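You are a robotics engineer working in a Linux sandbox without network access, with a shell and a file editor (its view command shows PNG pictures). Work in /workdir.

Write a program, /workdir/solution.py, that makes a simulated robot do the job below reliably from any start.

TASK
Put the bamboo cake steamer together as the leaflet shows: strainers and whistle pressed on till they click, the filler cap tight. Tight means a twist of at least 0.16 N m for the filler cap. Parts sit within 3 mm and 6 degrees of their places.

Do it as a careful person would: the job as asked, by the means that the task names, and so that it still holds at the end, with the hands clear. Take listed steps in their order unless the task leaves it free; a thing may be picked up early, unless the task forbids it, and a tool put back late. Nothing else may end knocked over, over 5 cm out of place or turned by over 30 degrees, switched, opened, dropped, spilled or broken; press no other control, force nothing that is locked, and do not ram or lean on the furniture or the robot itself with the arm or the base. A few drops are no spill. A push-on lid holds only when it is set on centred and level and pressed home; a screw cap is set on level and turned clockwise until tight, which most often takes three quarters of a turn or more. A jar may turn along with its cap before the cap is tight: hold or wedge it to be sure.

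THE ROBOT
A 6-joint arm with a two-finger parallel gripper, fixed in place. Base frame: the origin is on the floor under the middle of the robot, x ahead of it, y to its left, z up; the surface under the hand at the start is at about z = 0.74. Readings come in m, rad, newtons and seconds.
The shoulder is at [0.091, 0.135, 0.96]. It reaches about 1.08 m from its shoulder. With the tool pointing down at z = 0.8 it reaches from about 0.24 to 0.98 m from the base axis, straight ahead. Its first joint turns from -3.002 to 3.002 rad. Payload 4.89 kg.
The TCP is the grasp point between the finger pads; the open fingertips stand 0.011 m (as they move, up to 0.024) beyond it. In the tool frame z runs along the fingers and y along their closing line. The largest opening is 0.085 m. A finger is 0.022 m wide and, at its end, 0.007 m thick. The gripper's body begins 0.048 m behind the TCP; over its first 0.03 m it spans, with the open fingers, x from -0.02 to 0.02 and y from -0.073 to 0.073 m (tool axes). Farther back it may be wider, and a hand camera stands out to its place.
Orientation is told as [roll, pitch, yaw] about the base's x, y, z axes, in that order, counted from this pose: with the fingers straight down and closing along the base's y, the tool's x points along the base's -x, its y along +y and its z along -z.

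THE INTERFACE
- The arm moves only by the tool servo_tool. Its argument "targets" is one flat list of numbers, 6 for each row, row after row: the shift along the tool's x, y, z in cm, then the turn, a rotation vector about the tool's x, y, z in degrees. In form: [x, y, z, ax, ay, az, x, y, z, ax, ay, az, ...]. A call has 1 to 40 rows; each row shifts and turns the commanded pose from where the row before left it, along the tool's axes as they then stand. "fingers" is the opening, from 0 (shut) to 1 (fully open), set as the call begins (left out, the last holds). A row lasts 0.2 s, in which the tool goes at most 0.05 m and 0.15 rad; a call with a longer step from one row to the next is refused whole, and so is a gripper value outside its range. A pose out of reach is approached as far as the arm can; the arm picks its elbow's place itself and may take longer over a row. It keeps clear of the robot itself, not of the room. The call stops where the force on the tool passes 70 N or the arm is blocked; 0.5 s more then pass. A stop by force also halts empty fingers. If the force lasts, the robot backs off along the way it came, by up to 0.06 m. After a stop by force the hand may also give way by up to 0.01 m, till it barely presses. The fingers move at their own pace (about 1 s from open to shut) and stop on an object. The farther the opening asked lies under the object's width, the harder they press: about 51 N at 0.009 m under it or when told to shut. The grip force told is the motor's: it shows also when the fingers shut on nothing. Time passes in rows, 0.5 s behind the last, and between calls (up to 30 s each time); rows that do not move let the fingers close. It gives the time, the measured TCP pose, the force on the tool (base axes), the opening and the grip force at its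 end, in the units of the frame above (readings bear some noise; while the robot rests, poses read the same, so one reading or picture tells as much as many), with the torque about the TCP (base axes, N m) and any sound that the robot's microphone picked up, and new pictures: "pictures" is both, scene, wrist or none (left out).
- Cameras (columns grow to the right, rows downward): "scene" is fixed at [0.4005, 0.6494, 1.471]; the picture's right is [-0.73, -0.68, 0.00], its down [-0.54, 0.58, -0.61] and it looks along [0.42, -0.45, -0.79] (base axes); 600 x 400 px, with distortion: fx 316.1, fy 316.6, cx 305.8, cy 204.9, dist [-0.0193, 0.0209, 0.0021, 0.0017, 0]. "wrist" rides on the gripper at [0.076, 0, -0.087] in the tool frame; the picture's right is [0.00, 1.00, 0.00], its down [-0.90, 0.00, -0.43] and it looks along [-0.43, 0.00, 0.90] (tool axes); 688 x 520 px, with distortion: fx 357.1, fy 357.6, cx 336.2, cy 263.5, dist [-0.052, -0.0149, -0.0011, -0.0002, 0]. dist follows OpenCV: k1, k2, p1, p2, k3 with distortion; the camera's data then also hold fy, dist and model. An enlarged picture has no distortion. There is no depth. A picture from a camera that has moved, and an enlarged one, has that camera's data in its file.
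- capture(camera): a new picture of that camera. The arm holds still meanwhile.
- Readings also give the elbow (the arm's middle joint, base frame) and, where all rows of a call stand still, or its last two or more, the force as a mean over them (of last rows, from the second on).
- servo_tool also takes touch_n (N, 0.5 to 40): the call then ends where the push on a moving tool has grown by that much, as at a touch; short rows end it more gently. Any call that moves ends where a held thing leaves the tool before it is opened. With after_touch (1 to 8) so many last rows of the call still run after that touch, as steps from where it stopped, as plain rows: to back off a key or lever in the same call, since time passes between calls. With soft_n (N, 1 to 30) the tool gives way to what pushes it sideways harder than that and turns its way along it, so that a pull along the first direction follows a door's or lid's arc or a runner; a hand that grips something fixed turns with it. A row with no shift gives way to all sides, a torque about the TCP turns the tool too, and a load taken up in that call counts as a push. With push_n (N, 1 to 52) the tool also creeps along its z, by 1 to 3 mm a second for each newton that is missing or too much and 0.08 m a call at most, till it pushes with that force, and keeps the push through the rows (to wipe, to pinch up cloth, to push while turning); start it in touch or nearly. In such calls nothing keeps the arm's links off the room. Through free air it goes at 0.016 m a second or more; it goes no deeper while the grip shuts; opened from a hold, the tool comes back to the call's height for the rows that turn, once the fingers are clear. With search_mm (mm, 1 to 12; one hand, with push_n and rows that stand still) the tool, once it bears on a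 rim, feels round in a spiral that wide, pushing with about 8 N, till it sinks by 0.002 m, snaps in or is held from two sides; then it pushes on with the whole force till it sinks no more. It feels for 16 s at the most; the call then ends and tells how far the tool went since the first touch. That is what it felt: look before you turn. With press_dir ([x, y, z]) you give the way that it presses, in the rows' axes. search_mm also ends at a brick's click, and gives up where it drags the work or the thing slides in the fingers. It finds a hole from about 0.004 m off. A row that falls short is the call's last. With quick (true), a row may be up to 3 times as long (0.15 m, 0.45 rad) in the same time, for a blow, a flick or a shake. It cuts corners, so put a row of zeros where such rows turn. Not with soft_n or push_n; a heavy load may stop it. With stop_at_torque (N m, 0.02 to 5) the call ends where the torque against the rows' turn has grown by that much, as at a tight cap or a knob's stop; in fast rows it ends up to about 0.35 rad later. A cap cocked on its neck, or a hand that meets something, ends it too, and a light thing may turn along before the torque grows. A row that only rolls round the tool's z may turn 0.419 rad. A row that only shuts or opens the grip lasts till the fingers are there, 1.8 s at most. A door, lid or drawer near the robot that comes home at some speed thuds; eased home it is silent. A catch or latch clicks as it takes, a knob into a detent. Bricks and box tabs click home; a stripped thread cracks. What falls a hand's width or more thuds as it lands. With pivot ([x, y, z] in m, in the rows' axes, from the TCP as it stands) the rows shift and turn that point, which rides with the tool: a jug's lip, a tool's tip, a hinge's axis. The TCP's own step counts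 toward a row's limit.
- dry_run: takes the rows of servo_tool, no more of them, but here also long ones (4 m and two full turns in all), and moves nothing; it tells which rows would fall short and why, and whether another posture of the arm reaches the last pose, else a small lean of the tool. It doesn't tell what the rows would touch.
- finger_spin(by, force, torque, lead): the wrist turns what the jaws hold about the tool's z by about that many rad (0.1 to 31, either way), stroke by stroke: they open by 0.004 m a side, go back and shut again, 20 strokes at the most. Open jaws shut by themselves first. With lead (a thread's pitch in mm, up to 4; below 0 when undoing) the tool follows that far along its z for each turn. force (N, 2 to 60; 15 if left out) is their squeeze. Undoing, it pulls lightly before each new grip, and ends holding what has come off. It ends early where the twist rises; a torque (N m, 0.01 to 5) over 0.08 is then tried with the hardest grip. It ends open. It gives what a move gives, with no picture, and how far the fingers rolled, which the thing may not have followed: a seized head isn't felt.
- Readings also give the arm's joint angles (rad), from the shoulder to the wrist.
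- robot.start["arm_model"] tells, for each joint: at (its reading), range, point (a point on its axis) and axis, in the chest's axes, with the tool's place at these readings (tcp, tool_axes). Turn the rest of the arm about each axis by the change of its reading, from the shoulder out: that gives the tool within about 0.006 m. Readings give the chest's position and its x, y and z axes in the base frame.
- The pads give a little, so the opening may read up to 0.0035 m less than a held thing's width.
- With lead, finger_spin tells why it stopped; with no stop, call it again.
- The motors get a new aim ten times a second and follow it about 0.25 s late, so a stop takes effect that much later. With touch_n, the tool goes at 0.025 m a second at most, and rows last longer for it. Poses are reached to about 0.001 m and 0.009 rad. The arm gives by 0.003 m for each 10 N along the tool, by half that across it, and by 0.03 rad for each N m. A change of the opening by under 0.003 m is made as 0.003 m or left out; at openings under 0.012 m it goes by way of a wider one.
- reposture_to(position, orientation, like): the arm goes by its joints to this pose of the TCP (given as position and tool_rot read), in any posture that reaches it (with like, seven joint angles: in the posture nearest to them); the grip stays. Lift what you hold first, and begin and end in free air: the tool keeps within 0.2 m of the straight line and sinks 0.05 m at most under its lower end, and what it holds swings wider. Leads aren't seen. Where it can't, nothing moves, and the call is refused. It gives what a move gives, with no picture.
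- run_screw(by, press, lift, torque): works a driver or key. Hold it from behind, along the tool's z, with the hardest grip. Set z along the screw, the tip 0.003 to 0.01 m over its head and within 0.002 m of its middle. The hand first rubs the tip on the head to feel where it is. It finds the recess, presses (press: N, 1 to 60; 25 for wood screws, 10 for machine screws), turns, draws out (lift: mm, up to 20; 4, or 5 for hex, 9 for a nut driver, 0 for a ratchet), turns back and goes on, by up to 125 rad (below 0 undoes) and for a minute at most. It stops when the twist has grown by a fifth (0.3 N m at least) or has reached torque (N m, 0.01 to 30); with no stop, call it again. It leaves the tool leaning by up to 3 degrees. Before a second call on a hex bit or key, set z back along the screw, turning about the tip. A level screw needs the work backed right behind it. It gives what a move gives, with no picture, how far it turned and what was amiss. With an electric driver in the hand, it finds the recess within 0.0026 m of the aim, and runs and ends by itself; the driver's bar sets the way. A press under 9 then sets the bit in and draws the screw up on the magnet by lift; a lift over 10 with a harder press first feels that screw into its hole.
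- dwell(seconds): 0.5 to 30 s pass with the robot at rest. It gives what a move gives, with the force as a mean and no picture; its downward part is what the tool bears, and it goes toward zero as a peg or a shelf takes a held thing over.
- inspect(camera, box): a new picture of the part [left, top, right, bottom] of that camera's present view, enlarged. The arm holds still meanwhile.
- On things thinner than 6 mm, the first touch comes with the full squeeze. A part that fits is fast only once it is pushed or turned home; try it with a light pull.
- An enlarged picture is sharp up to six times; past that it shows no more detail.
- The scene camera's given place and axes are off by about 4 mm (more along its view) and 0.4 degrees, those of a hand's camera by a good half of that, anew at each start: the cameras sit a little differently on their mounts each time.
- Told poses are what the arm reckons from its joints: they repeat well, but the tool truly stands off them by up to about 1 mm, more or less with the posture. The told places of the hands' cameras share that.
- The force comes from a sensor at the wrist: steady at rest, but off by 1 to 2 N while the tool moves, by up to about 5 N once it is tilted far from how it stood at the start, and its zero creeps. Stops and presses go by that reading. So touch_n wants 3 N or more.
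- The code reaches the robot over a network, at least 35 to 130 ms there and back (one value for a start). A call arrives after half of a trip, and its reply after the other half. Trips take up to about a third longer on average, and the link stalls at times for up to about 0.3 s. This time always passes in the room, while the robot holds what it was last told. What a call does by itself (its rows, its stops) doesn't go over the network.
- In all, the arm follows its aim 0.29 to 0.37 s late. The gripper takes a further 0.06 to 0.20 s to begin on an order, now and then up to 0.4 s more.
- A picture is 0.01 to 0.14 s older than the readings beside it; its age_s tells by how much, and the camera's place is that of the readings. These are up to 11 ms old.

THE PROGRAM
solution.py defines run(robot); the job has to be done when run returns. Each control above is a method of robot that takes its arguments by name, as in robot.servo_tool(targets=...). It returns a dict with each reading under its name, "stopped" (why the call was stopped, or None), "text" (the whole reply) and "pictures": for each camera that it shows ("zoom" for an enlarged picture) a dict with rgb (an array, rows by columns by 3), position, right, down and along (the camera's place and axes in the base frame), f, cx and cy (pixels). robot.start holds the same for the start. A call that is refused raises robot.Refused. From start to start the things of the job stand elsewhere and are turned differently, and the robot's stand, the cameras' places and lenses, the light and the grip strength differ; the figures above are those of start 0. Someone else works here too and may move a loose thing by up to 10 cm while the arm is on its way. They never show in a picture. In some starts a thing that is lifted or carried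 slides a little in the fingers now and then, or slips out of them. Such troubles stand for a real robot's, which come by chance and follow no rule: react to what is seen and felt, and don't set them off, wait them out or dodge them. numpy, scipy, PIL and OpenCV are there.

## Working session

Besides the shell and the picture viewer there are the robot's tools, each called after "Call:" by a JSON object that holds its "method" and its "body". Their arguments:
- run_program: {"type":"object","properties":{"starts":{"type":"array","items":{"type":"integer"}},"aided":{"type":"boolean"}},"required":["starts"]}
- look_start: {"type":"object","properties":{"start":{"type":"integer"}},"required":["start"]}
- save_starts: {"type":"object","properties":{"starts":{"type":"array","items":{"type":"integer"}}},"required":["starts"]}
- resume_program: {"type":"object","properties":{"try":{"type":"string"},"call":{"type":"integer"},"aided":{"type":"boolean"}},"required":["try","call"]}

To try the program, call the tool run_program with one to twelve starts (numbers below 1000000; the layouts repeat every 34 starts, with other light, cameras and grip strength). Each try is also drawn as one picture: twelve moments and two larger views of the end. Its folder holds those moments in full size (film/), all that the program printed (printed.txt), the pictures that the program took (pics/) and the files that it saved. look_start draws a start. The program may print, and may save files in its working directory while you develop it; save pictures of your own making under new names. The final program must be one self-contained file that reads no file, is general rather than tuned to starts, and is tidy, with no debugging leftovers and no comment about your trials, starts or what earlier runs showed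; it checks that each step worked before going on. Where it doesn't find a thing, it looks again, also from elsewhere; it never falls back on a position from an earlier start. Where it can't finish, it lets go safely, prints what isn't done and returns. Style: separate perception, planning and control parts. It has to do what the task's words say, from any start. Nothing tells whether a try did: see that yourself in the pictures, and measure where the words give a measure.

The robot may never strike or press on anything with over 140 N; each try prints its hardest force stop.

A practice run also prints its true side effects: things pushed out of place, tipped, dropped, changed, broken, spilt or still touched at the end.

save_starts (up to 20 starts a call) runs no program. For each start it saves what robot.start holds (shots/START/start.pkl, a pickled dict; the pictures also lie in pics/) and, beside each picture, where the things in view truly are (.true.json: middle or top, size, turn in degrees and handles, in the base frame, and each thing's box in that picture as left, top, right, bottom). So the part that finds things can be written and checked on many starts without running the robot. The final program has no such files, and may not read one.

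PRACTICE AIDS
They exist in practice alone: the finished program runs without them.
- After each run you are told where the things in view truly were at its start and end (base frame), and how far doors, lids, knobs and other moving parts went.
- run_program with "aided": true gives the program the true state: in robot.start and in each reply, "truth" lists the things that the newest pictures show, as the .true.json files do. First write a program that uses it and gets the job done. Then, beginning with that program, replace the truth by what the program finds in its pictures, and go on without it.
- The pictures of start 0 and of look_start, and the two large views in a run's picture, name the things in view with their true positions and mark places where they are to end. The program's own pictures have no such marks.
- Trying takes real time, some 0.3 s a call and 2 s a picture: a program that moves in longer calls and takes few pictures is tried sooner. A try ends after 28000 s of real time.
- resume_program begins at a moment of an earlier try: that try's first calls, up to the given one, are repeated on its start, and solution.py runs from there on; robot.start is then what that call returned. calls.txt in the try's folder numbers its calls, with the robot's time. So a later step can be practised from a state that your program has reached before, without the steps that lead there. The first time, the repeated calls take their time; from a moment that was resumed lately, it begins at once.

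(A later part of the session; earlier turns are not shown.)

View /workdir/work/a.png

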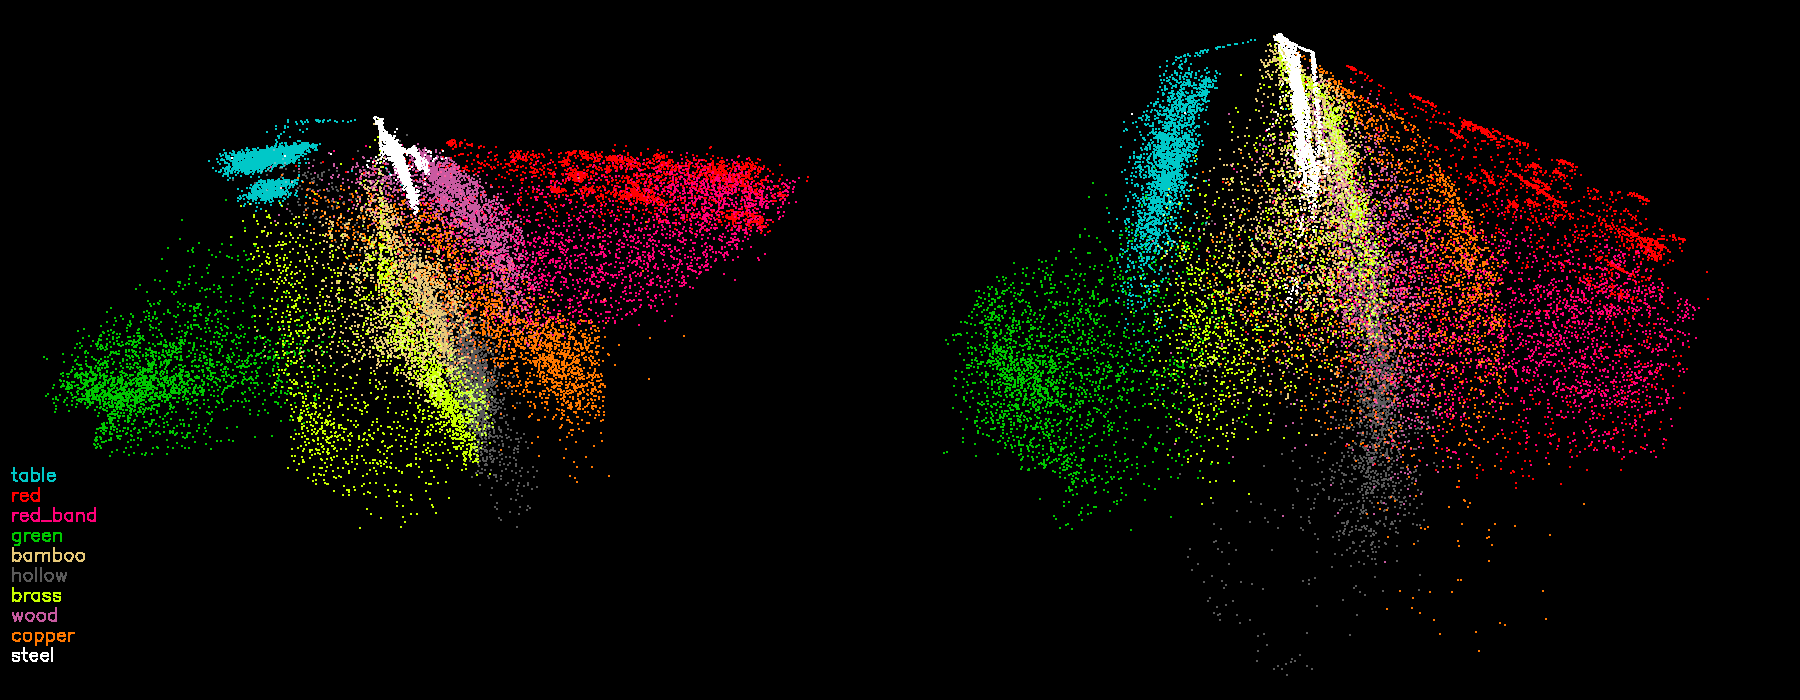

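```bash
cd /workdir && ls -la src work runs && cat build.sh && cat src/a_model.py
```

```text
runs:
total 52
drwxr-xr-x 13 agent agent 4096 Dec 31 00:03 .
drwxr-xr-x  8 agent agent 4096 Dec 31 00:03 ..
drwxr-xr-x  4 agent agent 4096 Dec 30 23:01 003_start7
drwxr-xr-x  4 agent agent 4096 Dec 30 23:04 004_start7
drwxr-xr-x  4 agent agent 4096 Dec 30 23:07 005_start7
drwxr-xr-x  4 agent agent 4096 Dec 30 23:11 006_start7
drwxr-xr-x  4 agent agent 4096 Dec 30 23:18 007_start7
drwxr-xr-x  4 agent agent 4096 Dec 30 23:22 008_start7
drwxr-xr-x  4 agent agent 4096 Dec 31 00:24 009_start11
drwxr-xr-x  4 agent agent 4096 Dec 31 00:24 010_start10
drwxr-xr-x  4 agent agent 4096 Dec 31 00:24 010_start32
drwxr-xr-x  4 agent agent 4096 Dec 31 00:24 010_start7
drwxr-xr-x  4 agent agent 4096 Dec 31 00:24 010_start8

src:
total 88
drwxr-xr-x 2 agent agent  4096 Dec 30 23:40 .
drwxr-xr-x 8 agent agent  4096 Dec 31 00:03 ..
-rw-r--r-- 1 agent agent  9819 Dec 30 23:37 a_model.py
-rw-r--r-- 1 agent agent 15318 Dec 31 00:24 b_perception.py
-rw-r--r-- 1 agent agent 21809 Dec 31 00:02 c_planning.py
-rw-r--r-- 1 agent agent  3953 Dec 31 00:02 d_control.py
-rw-r--r-- 1 agent agent 12389 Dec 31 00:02 e_job.py
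-rw-r--r-- 1 agent agent  6779 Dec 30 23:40 z_dev.py

work:
total 32492
drwxr-xr-x 2 agent agent    4096 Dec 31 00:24 .
drwxr-xr-x 8 agent agent    4096 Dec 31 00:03 ..
-rw-r--r-- 1 agent agent  208587 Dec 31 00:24 a.png
-rw-r--r-- 1 agent agent 2568855 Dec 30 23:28 b.png
-rw-r--r-- 1 agent agent    3068 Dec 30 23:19 base.py
-rw-r--r-- 1 agent agent 2377325 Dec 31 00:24 col.pkl
-rw-r--r-- 1 agent agent    1825 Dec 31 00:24 col.py
-rw-r--r-- 1 agent agent     992 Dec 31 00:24 colp.py
-rw-r--r-- 1 agent agent    1406 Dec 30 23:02 e1.py
-rw-r--r-- 1 agent agent    1879 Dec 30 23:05 e2.py
-rw-r--r-- 1 agent agent    4150 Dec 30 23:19 e3.py
-rw-r--r-- 1 agent agent    1208 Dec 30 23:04 lib.py
-rw-r--r-- 1 agent agent     631 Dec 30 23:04 m.py
-rw-r--r-- 1 agent agent     858 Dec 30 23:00 mont.py
-rw-r--r-- 1 agent agent    2559 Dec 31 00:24 pl.py
-rw-r--r-- 1 agent agent    3513 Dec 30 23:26 prof.py
-rw-r--r-- 1 agent agent 3309380 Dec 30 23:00 scene_m0.png
-rw-r--r-- 1 agent agent 3260021 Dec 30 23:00 scene_m18.png
-rw-r--r-- 1 agent agent 2591432 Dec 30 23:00 scene_m27.png
-rw-r--r-- 1 agent agent 3316030 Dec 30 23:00 scene_m9.png
-rw-r--r-- 1 agent agent     586 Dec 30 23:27 t.py
-rw-r--r-- 1 agent agent     682 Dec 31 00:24 tc.py
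-rw-r--r-- 1 agent agent    2176 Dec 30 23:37 tp.py
-rw-r--r-- 1 agent agent     974 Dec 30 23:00 tr.py
-rw-r--r-- 1 agent agent 3892564 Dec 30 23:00 wrist_m0.png
-rw-r--r-- 1 agent agent 4227615 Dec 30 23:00 wrist_m18.png
-rw-r--r-- 1 agent agent 3074228 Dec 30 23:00 wrist_m27.png
-rw-r--r-- 1 agent agent 4351803 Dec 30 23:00 wrist_m9.png
#!/bin/bash
# build.sh final | dev | stub
cd /workdir
cat src/a_model.py src/b_perception.py src/c_planning.py src/d_control.py src/e_job.py > solution.py
if [ "$1" = stub ]; then echo "STUB = True" >> solution.py; cat src/z_dev.py >> solution.py; fi
if [ "$1" = dev ]; then echo "STUB = False" >> solution.py; cat src/z_dev.py >> solution.py; fi
python3 -c "import solution" && wc -l solution.py; rm -f log.txt
"""Puts the bamboo cake steamer together in the order that its leaflet shows.

The file has five parts: a model of the kit and of the hand, perception (pictures to
poses), planning (poses to grips and routes), control (routes to servo calls) and the job.
Lengths are in metres and angles in radians; a pose is a 4 x 4 matrix in the base frame.
"""
from dataclasses import dataclass, field
from functools import lru_cache

import cv2
import numpy as np
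from scipy.optimize import least_squares
from scipy.spatial.transform import Rotation

# ======================================================================================
# Model
# ======================================================================================

MM = 1e-3
DEG = np.pi / 180
UP = np.array([0.0, 0.0, 1.0])
FINGERS_DOWN = np.diag([-1.0, 1.0, -1.0, 1.0])

TABLE_Z = 0.74
DECK_Z = TABLE_Z + 66 * MM
DECK_HALF = np.array([0.15, 0.08])


class Setback(Exception):
    """A move did not have the result that it should have had."""


def shift(x=0.0, y=0.0, z=0.0):
    pose = np.eye(4)
    pose[:3, 3] = x, y, z
    return pose


def turn(axis, angles):
    """Poses turned about one of the axes "x", "y" and "z"; angles may be an array."""
    i, j = {"x": (1, 2), "y": (2, 0), "z": (0, 1)}[axis]
    poses = np.tile(np.eye(4), np.shape(angles) + (1, 1))
    poses[..., i, i] = poses[..., j, j] = np.cos(angles)
    poses[..., j, i] = np.sin(angles)
    poses[..., i, j] = -np.sin(angles)
    return poses


def transform(poses, points):
    return points @ np.swapaxes(poses[..., :3, :3], -1, -2) + poses[..., None, :3, 3]


def dot(a, b):
    return np.sum(a * b, axis=-1)


def distance(pose_a, pose_b):
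    return np.linalg.norm(pose_a[:3, 3] - pose_b[:3, 3])


def tilt_of(pose):
    return np.arccos(np.clip(pose[2, 2], -1.0, 1.0))


class Shape:
    """A solid of revolution about z, with its origin in the middle of its foot.

    The outline runs from the foot to the top as (radius, height, material), in mm; each
    material covers the surface from its point to the next. Each of `holds` is a stretch of
    the axis that the pads may bear on and the lowest they may then reach: (from, to, floor).
    `rests` are the tilts, in degrees, at which the solid comes to rest.
    """

    def __init__(self, name, outline, holds=(), rests=(0,)):
        self.name = name
        self.radii = np.array([point[0] for point in outline]) * MM
        self.heights = np.array([point[1] for point in outline]) * MM
        self.materials = [point[2] for point in outline[:-1]]
        self.radius, self.height = self.radii.max(), self.heights.max()
        self.holds = [tuple(np.array(hold) * MM) for hold in holds]
        self.rests = [tilt * DEG for tilt in rests]

    def width(self, hold):
        return 2 * np.interp((hold[0] + hold[1]) / 2, self.heights, self.radii)

    def foot_height(self, tilt):
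        """Height of the origin over a support on which the solid bears at this tilt."""
        return np.max(self.radii * abs(np.sin(tilt)) - self.heights * np.cos(tilt))

    def resting(self, x, y, support, tilt=0.0, yaw=0.0):
        """The pose with the middle of the axis over (x, y) and the top tilted towards yaw."""
        lift = self.foot_height(tilt) + self.height / 2 * np.cos(tilt)
        return (shift(x, y, support + lift) @ turn("z", yaw) @ turn("y", tilt)
                @ shift(z=-self.height / 2))

    def rings(self, count):
        """Points round each corner of the outline, shaped (corners, count, 3)."""
        angles = np.linspace(0, 2 * np.pi, count, endpoint=False)
        return np.stack([np.outer(self.radii, np.cos(angles)), np.outer(self.radii, np.sin(angles)),
                         np.outer(self.heights, np.ones(count))], axis=-1)


def bamboo_tube(name, height, band, colour):
    outline = [(0, 0, "hollow"), (16, 0, "bamboo"), (21, 0, "bamboo"), (21, band[0], colour),
               (21, band[1], "bamboo"), (21, height, "bamboo"), (16, height, "hollow"), (0, height, None)]
    return Shape(name, outline, holds=[(height - 30, height, height - 34)], rests=(0, 90))


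NOZZLE = Shape("nozzle", [(0, 0, "steel"), (6, 0, "steel"), (6, 10.4, "steel"), (4.5, 12, "steel"),
                          (2.85, 12, "hollow"), (0, 12, None)])
NECK = Shape("filler neck", [(0, 0, "brass"), (12.7, 0, "brass"), (12.7, 12, "brass"),
                             (10.3, 12, "hollow"), (0, 12, None)])
CAP = Shape("filler cap", [(0, 0, "red"), (17, 0, "red"), (17, 16.6, "red"), (14.9, 19, "red"), (0, 19, None)],
            holds=[(0, 16.6, 3)], rests=(0, 90, 180))
WHISTLE = Shape("steam whistle", [(0, 0, "copper"), (12, 0, "copper"), (12, 14.5, "copper"), (7.75, 19, "copper"),
                                  (7.75, 45, "copper"), (6.5, 46, "copper"), (0, 46, None)],
                holds=[(19, 45, 20), (0, 14.5, 3)], rests=(0, 97))
STRAINER = Shape("brass strainer", [(0, 0, "brass"), (15, 0, "brass"), (15, 18, "brass"), (12.45, 21, "brass"),
                                    (0, 21, None)],
                 holds=[(0, 18, 4)], rests=(0, 90, 180))
SHORT_TUBE = bamboo_tube("short bamboo tube", 56, (18, 38), "green")
TALL_TUBE = bamboo_tube("tall bamboo tube", 80, (28, 52), "red")
LID = Shape("tube lid", [(0, 0, "wood"), (15, 0, "wood"), (15, 7.8, "wood"), (21, 7.8, "wood"), (21, 10.8, "wood"),
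                         (7.5, 15.1, "wood"), (7.5, 29, "wood"), (5.5, 31, "wood"), (0, 31, None)],
            holds=[(15.1, 29, 17)], rests=(0, 126))
KIT = {CAP: 1, WHISTLE: 1, STRAINER: 4, SHORT_TUBE: 2, TALL_TUBE: 2, LID: 4}

# Places on the boiler's deck; its x runs along the row of nozzles, the label is on its -y side.
NECK_SPOT = (-0.07, 0.045)
WHISTLE_SPOT = (0.07, 0.045)
ROW_SPOTS = [(x, -0.035) for x in (-0.105, -0.035, 0.035, 0.105)]
ROW_TUBES = [SHORT_TUBE, SHORT_TUBE, TALL_TUBE, TALL_TUBE]


@dataclass(frozen=True)
class Step:
    """A part of the kit and its place. Heights are those of its foot over the deck."""
    shape: Shape
    spot: tuple
    host: Shape          # what it goes onto
    entered: float       # once it has slid on, before it is screwed or pressed home
    home: float = 0.0

    def __str__(self):
        place = f" {ROW_SPOTS.index(self.spot) + 1}" if self.spot in ROW_SPOTS else ""
        return self.shape.name + place


STEPS = ([Step(CAP, NECK_SPOT, NECK, 6 * MM), Step(WHISTLE, WHISTLE_SPOT, NOZZLE, 1.5 * MM)]
         + [Step(STRAINER, spot, NOZZLE, 1.5 * MM) for spot in ROW_SPOTS]
         + [Step(tube, spot, STRAINER, 0.0) for spot, tube in zip(ROW_SPOTS, ROW_TUBES)]
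         + [Step(LID, spot, tube, tube.height - 7.8 * MM, tube.height - 7.8 * MM)
            for spot, tube in zip(ROW_SPOTS, ROW_TUBES)])


@dataclass(eq=False)
class Part:
    shape: Shape
    pose: np.ndarray

    @property
    def middle(self):
        return self.pose[:3, 3] + self.pose[:3, 2] * self.shape.height / 2


class FloorPlan:
    """Maps of the table: how far each place is from the furniture, and from any edge."""

    CELL = 4 * MM
    XS = np.arange(-0.1, 1.4, CELL)
    YS = np.arange(-1.2, 1.2, CELL)

    def __init__(self, table, furniture):
        self.table = table
        self._to_furniture = self._distances(~furniture)
        self._to_edge = self._distances(table)

    def _distances(self, free):
        return cv2.distanceTransform(free.astype(np.uint8), cv2.DIST_L2, 5) * self.CELL

    def _look_up(self, grid, points):
        rows = np.clip(np.rint((points[..., 0] - self.XS[0]) / self.CELL), 0, len(self.XS) - 1)
        columns = np.clip(np.rint((points[..., 1] - self.YS[0]) / self.CELL), 0, len(self.YS) - 1)
        return grid[rows.astype(int), columns.astype(int)]

    def to_furniture(self, points):
        return self._look_up(self._to_furniture, points)

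    def to_edge(self, points):
        return self._look_up(self._to_edge, points)

    @classmethod
    def cells(cls, z):
        x, y = np.meshgrid(cls.XS, cls.YS, indexing="ij")
        return np.stack([x, y, np.full_like(x, z)], axis=-1)


@dataclass
class Scene:
    """What is known about the table. The boiler's pose is that of the middle of its deck."""
    boiler: np.ndarray = None
    floor_plan: FloorPlan = None
    loose: list = field(default_factory=list)
    mounted: list = field(default_factory=list)

    def place(self, spot, height=0.0):
        return self.boiler @ shift(*spot, height)

    def fixtures(self):
        """The nozzles, the neck and the parts that are on them."""
        parts = [Part(NECK, self.place(NECK_SPOT))]
        parts += [Part(NOZZLE, self.place(spot)) for spot in [WHISTLE_SPOT] + ROW_SPOTS]
        return parts + [Part(step.shape, self.place(step.spot, step.home)) for step in self.mounted]


MAX_GAP = 0.085
PAD_HALF_WIDTH = 11 * MM
PAD_LENGTH = 37.5 * MM
CAMERA_PLACE = np.array([0.076, 0.0, -0.087])


def fingertip(gap):
    """How far the fingertips stand beyond the TCP; they swing on links as they open."""
    link = 57 * MM
    return 24 * MM - link + np.sqrt(link ** 2 - (gap / 2 - 6 * MM) ** 2)


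def hand_balls(gap):
    """Balls (x, y, z, radius) in the tool frame that cover the hand at this opening."""
    half, tip = gap / 2 / MM, fingertip(gap) / MM
    finger = [(0, 0), (7, 0), (14, 6), (0, 12), (14, 16), (0, 24), (15, 28)]
    balls = [(x, half + out, tip - back, 0) for x in (-11, 0, 11) for out, back in finger]
    balls += [(0, half + 19, tip - 46, 15), (0, (half + 77) / 2, (tip - 121) / 2, 16),
              (0, 58, -75, 17), (0, 25, -72, 22)]
    balls += [(x, 16, z, 4) for x in (66, 83, 101) for z in (-84, -119)]
    balls += [(-56, 16, z, 4) for z in (-84, -124)]
    balls += [(x, -y, z, radius) for x, y, z, radius in balls]
    balls += [(0, 0, -70, 22), (50, 0, -120, 15), (0, 0, -115, 40), (0, 0, -155, 40), (0, 0, -195, 43)]
    return np.array(balls) * MM
```

```bash
cd /workdir && cat src/b_perception.py
```

```text
# ======================================================================================
# Perception
# ======================================================================================


def sample(image, pixels, smooth=True):
    """The image's values at the pixels, an array (rows, columns, 2); zero outside the image."""
    return cv2.remap(image, pixels.astype(np.float32), None, cv2.INTER_LINEAR if smooth else cv2.INTER_NEAREST)


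def fill_hull(canvas, pixels, value):
    hull = cv2.convexHull(np.rint(np.reshape(pixels, (-1, 2)) * 16).astype(np.int32))
    cv2.fillConvexPoly(canvas, hull, value, cv2.LINE_8, 4)


def disc(radius):
    return cv2.getStructuringElement(cv2.MORPH_ELLIPSE, (2 * radius + 1, 2 * radius + 1))


class View:
    """A picture of the hand's camera, with where the camera and the fingers were."""

    def __init__(self, picture, tool, gap, mount_error):
        self.rgb = cv2.GaussianBlur(picture["rgb"].astype(np.float32), (0, 0), 0.8)
        self.size = np.array(self.rgb.shape[1::-1])
        self.tool, self.gap = tool, gap
        self.told = shift(*picture["position"])
        axes = np.column_stack([picture["right"], picture["down"], picture["along"]])
        self.told[:3, :3] = Rotation.from_matrix(axes).as_matrix()
        self.pose = self.told @ mount_error
        self.focal = np.array([picture["f"], picture.get("fy", picture["f"])])
        self.centre = np.array([picture["cx"], picture["cy"]])
        self.lens = np.array(picture.get("dist", np.zeros(5)))
        self.clear = self._clear_of_hand()

    @property
    def eye(self):
        return self.pose[:3, 3]

    def project(self, points, pose=None):
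        pose = self.pose if pose is None else pose
        local = (points - pose[:3, 3]) @ pose[:3, :3]
        plane = np.clip(local[..., :2] / np.maximum(local[..., 2:], MM), -3, 3)
        x, y, (k1, k2, p1, p2) = plane[..., 0], plane[..., 1], self.lens[:4]
        r2 = np.minimum(x * x + y * y, 2.2)
        radial = 1 + k1 * r2 + k2 * r2 * r2
        bent = np.stack([x * radial + 2 * p1 * x * y + p2 * (r2 + 2 * x * x),
                         y * radial + 2 * p2 * x * y + p1 * (r2 + 2 * y * y)], axis=-1)
        return bent * self.focal + self.centre

    def on_level(self, pixel, z):
        """Where the ray through the pixel meets the level z."""
        matrix = np.array([[self.focal[0], 0, self.centre[0]], [0, self.focal[1], self.centre[1]], [0, 0, 1]])
        plane = cv2.undistortPoints(np.array([[pixel]], float), matrix, self.lens)[0, 0]
        ray = self.pose[:3, :3] @ np.append(plane, 1.0)
        return self.eye + ray * (z - self.eye[2]) / min(ray[2], -0.05)

    def steepness(self, points):
        """The cosine of the angle between the plumb line and the line of sight to the points."""
        sight = self.eye - points
        return sight[..., 2] / np.linalg.norm(sight, axis=-1)

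    def shows(self, points):
        return sample(self.clear, self.project(points).reshape(1, -1, 2), smooth=False)[0] > 0

    def _clear_of_hand(self):
        half, tip = self.gap / 2 / MM, fingertip(self.gap) / MM
        pad = [(11.5, half - 0.5, tip + 0.5), (11.5, half + 8, tip + 0.5), (11.5, half - 0.5, tip - 38),
               (11.5, half + 8, tip - 38)]
        finger = [(11.5, half + 5, tip - 3), (11.5, half + 15, tip - 5), (11.5, half + 18, tip - 38),
                  (11.5, half + 5, tip - 38)]
        knuckle = [(15, half + 5, tip - 34), (15, half + 35, tip - 38), (15, half + 35, tip - 52), (20, 78, -70),
                   (20, 78, -95), (20, 5, -95), (20, 5, -62)]
        palm = [(22, 0, -46), (22, 40, -46), (38, 0, -100), (38, 40, -100)]
        clear = np.full(self.size[::-1], 1, np.uint8)
        for block in (pad, finger, knuckle, palm):
            for side in (-1, 1):
                corners = np.array([(front * x, side * y, z) for x, y, z in block for front in (-1, 1)]) * MM
                fill_hull(clear, self.project(transform(self.tool, corners)), 0)
        return cv2.erode(clear, disc(2), borderValue=0)

    def paint(self, canvas, part, values, corner=(0, 0), scale=1):
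        """Draws the part, each stretch of its outline in its own value, far ones first."""
        shape = part.shape
        rings = (self.project(transform(part.pose, shape.rings(32))) - corner + 0.5) * scale - 0.5
        level = dot(self.eye - part.pose[:3, 3], part.pose[:3, 2])
        low, high = shape.heights[:-1], shape.heights[1:]
        order = np.lexsort((shape.radii[:-1] + shape.radii[1:], abs(low + high - 2 * level),
                            abs(np.clip(level, low, high) - level)))
        for i in order[::-1]:
            fill_hull(canvas, rings[i:i + 2], int(values[i]))

    def mask(self, parts, boiler=None, grow=0):
        """Where the picture shows these parts, and the boiler if its pose is given."""
        canvas = np.zeros_like(self.clear)
        for part in parts:
            self.paint(canvas, part, np.ones(len(part.shape.materials)))
        if boiler is not None:
            body = np.vstack([deck_rim(0.0), deck_rim(0.0) + (TABLE_Z - DECK_Z) * UP])
            fill_hull(canvas, self.project(transform(boiler, body)), 1)
        return (cv2.dilate(canvas, disc(grow)) if grow else canvas) > 0

    def box(self, part, margin):
        """The corner and the size of a box of pixels round the part."""
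        pixels = self.project(transform(part.pose, part.shape.rings(12))).reshape(-1, 2)
        corner = np.floor(pixels.min(axis=0)).astype(int) - margin
        return corner, np.ceil(pixels.max(axis=0)).astype(int) + margin + 1 - corner


def deck_rim(inset, count=12):
    """Points all round the edge of the boiler's deck, in the boiler's frame."""
    corners = np.array([(1, 1, 0), (-1, 1, 0), (-1, -1, 0), (1, -1, 0), (1, 1, 0)]) * np.append(DECK_HALF - inset, 0)
    return np.vstack([np.linspace(a, b, count, endpoint=False) for a, b in zip(corners, corners[1:])])


# ---- fitting models to edges ------------------------------------------------------------


@dataclass
class Edges:
    """Points of a model at which the picture should show an edge, and the edge's normal there."""
    points: np.ndarray
    normals: np.ndarray
    weights: np.ndarray
    hollow: np.ndarray   # +1 or -1 where a dark hollow lies on that side along the normal, else 0

    @classmethod
    def join(cls, several):
        return cls(*(np.concatenate(arrays) for arrays in
                     zip(*((e.points, e.normals, e.weights, e.hollow) for e in several))))

    def where(self, keep):
        return Edges(self.points[keep], self.normals[keep], self.weights[keep], self.hollow[keep])


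def normals_of(view, points, tangents):
    steps = view.project(points + 0.1 * MM * tangents) - view.project(points)
    return steps[:, ::-1] * (1, -1) / np.maximum(np.linalg.norm(steps, axis=1, keepdims=True), 1e-9)


def edges_of(view, part, hidden=None):
    """The outline, the creases and the changes of material that the view shows of the part."""
    shape = part.shape
    rings = shape.rings(48)[shape.radii > 0].reshape(-1, 3)
    points, tangents = [rings], [np.cross(UP, rings) / np.hypot(rings[:, :1], rings[:, 1:2])]
    eye = (view.eye - part.pose[:3, 3]) @ part.pose[:3, :3]
    for r0, r1, h0, h1 in zip(shape.radii, shape.radii[1:], shape.heights, shape.heights[1:]):
        if h1 - h0 < 3 * MM:
            continue
        grazing = (r0 + (r1 - r0) / (h1 - h0) * (eye[2] - h0)) / max(np.hypot(*eye[:2]), 1e-6)
        shares = np.linspace(0.1, 0.9, int((h1 - h0) / (1.5 * MM)))[:, None]
        for side in (-1, 1) if abs(grazing) < 1 else ():
            angle = np.arctan2(eye[1], eye[0]) + side * np.arccos(grazing)
            a, b = (np.array([r * np.cos(angle), r * np.sin(angle), h]) for r, h in ((r0, h0), (r1, h1)))
            points.append(a + shares * (b - a))
            tangents.append(np.tile((b - a) / np.linalg.norm(b - a), (len(shares), 1)))
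    points = transform(part.pose, np.vstack(points))
    normals = normals_of(view, points, np.vstack(tangents) @ part.pose[:3, :3].T)
    pixels, scale = view.project(points), 4
    corner, size = view.box(part, 3)
    canvas = np.zeros(np.minimum(size[::-1], 400) * scale, np.uint8)
    view.paint(canvas, part, 1 + np.arange(len(shape.materials)), corner, scale)
    sides = (pixels + np.array([-0.45, 0.45])[:, None, None] * normals - corner + 0.5) * scale - 0.5
    behind, ahead = sample(canvas, sides, smooth=False)
    materials = np.array(["ground"] + shape.materials)
    weights = np.where(materials[behind] == materials[ahead], 0.4, 1.0)
    hollow = (materials[ahead] == "hollow").astype(int) - (materials[behind] == "hollow")
    keep = (behind != ahead) & view.shows(points)
    if hidden is not None:
        keep &= sample(hidden.astype(np.uint8), pixels[None], smooth=False)[0] == 0
    return Edges(points, normals, weights, hollow).where(keep)


def edge_profiles(view, edges, reach):
    """How much the picture looks like an edge along each normal, in half pixels up to `reach`."""
    offsets = np.arange(-2 * reach - 2, 2 * reach + 3) / 2
    lines = view.project(edges.points)[:, None] + offsets[:, None] * edges.normals[:, None]
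    colours = sample(view.rgb, np.clip(lines, 0, view.size - 1))
    change = (colours[:, 4:] - colours[:, :-4]) / (colours[:, 2:-2].mean(axis=-1, keepdims=True) + 60)
    strength = np.sqrt((change ** 2).mean(axis=-1) + 3 * change.var(axis=-1))
    darkening = np.maximum(-edges.hollow[:, None] * change.mean(axis=-1), 0)
    strength = np.where(edges.hollow[:, None] != 0, darkening, strength)
    return strength / (strength + 0.15) * sample(view.clear, lines[:, 2:-2], smooth=False)


def best_motion(view, edges, motion, spans, spreads=None, count=11):
    """Searches a grid of small motions for the one that lays the edges best on the picture's.

    `motion` turns a vector of parameters into a 4 x 4 displacement; each parameter is tried
    within its span and, if `spreads` are given, held towards zero as a likely value would be.
    Returns the parameters and how well the edges then match, from 0 to 1.
    """
    spans = np.asarray(spans, float)
    if len(edges.points) < 12:
        return np.zeros(len(spans)), 0.0
    pixels = view.project(edges.points)
    slopes = np.array([dot(view.project(transform(motion(step), edges.points)) - pixels, edges.normals) * 10
                       for step in np.diag(spans / 10)])
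    reach = int(min(np.ceil(abs(slopes).sum(axis=0).max()), 120)) + 1
    profiles = edge_profiles(view, edges, reach).astype(np.float32)
    cell = abs(slopes).max(axis=0).mean() * 2 / (count - 1)
    if cell > 1:
        profiles = cv2.dilate(profiles, np.ones((1, 2 * int(cell) + 1)))
    axes = [np.linspace(-1, 1, count)] * len(spans)
    grid = np.stack(np.meshgrid(*axes, indexing="ij"), axis=-1).reshape(-1, len(spans))
    places = np.stack([2 * (grid @ slopes + reach), np.tile(np.arange(len(pixels)), (len(grid), 1))], axis=-1)
    matches = sample(profiles, places) @ edges.weights / edges.weights.sum()
    prior = 0.0 if spreads is None else 0.004 * ((grid * spans / spreads) ** 2).sum(axis=1)
    best = np.argmax(matches - prior)
    return grid[best] * spans, matches[best]


def level_motion(centre):
    """Motions over a level support: along x and y, and a turn about the centre."""
    def motion(values):
        yaw = values[2] if len(values) > 2 else 0.0
        return shift(centre[0] + values[0], centre[1] + values[1]) @ turn("z", yaw) @ shift(-centre[0], -centre[1])
    return motion


def fit_resting(view, part, span, hidden=None):
    """The part moved over its support to where the picture shows it, and the match there."""
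    lying = abs(part.pose[2, 2]) < 0.95
    while True:
        motion = level_motion(part.middle)
        spans = [span, span, 2 * span / part.shape.height][:3 if lying else 2]
        values, match = best_motion(view, edges_of(view, part, hidden), motion, spans)
        part = Part(part.shape, motion(values) @ part.pose)
        span /= 3
        if span < 0.4 * MM:
            return part, match


def boiler_edges(view, scene, with_rim, load=None):
    fixtures = scene.fixtures()
    others = scene.loose + ([] if load is None else [Part(load.shape, view.tool @ load.pose)])
    cover = view.mask([part for part in others if part.middle[2] + part.shape.height / 2 > DECK_Z], grow=4)
    edges = []
    for part in sorted(fixtures, key=lambda part: np.linalg.norm(part.middle - view.eye)):
        edges.append(edges_of(view, part, cover))
        cover |= view.mask([part], grow=2)
    if with_rim:
        rim = deck_rim(1.5 * MM, 40)
        tangents = np.roll(rim, -1, axis=0) - rim
        tangents = tangents / np.linalg.norm(tangents, axis=1, keepdims=True) @ scene.boiler[:3, :3].T
        points = transform(scene.boiler, rim)
        free = view.shows(points) & (sample(cover.astype(np.uint8), view.project(points)[None], smooth=False)[0] == 0)
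        edges.append(Edges(points, normals_of(view, points, tangents), np.full(len(rim), 2.0),
                           np.zeros(len(rim), int)).where(free))
    return Edges.join(edges)


def fit_boiler(view, scene, span, load=None):
    """The boiler's pose as the picture shows it, within `span` of the known one, and the match."""
    trial = Scene(scene.boiler, None, scene.loose, scene.mounted)
    while True:
        motion = level_motion(trial.boiler[:3, 3])
        edges = boiler_edges(view, trial, span > 2 * MM, load)
        values, match = best_motion(view, edges, motion, [span, span, span / 0.12])
        trial.boiler = motion(values) @ trial.boiler
        span /= 3
        if span < 0.4 * MM:
            return trial.boiler, match


def small_pose(values):
    pose = shift(*values[:3])
    pose[:3, :3] = Rotation.from_rotvec(values[3:]).as_matrix()
    return pose


def calibrate(views, scene):
    """How the camera sits off its told place, and the boiler's pose, from the boiler's nozzles."""
    sightings = []
    for view in views:
        seen = Scene(fit_boiler(view, scene, 12 * MM)[0], None, scene.loose, scene.mounted)
        for model, part in zip(scene.fixtures(), seen.fixtures()):
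            if view.shows(transform(part.pose, part.shape.rings(8)).reshape(-1, 3)).all():
                part, match = fit_resting(view, part, 1.5 * MM)
                top = part.shape.height * UP
                if match > 0.2:
                    sightings.append((view, model.pose[:3, 3] + top, view.project(part.pose[:3, 3] + top)))
    if len(sightings) < 12:
        raise Setback("too few of the boiler's nozzles were made out")
    motion = level_motion(scene.boiler[:3, 3])
    spreads = np.array([2.5 * MM, 2.5 * MM, 4 * MM, 0.3 * DEG, 0.3 * DEG, 0.3 * DEG])

    def misses(values):
        mount_error, moved = small_pose(values[:6]), motion(values[6:])
        pixels = [view.project(transform(moved, point[None])[0], view.told @ mount_error) - pixel
                  for view, point, pixel in sightings]
        return np.concatenate([np.ravel(pixels), values[:6] / spreads])

    fit = least_squares(misses, np.zeros(9), loss="soft_l1", x_scale=MM)
    if np.median(abs(fit.fun[:-6])) > 1.5:
        raise Setback("the pictures of the boiler do not agree")
    return small_pose(fit.x[:6]), motion(fit.x[6:]) @ scene.boiler, fit
```

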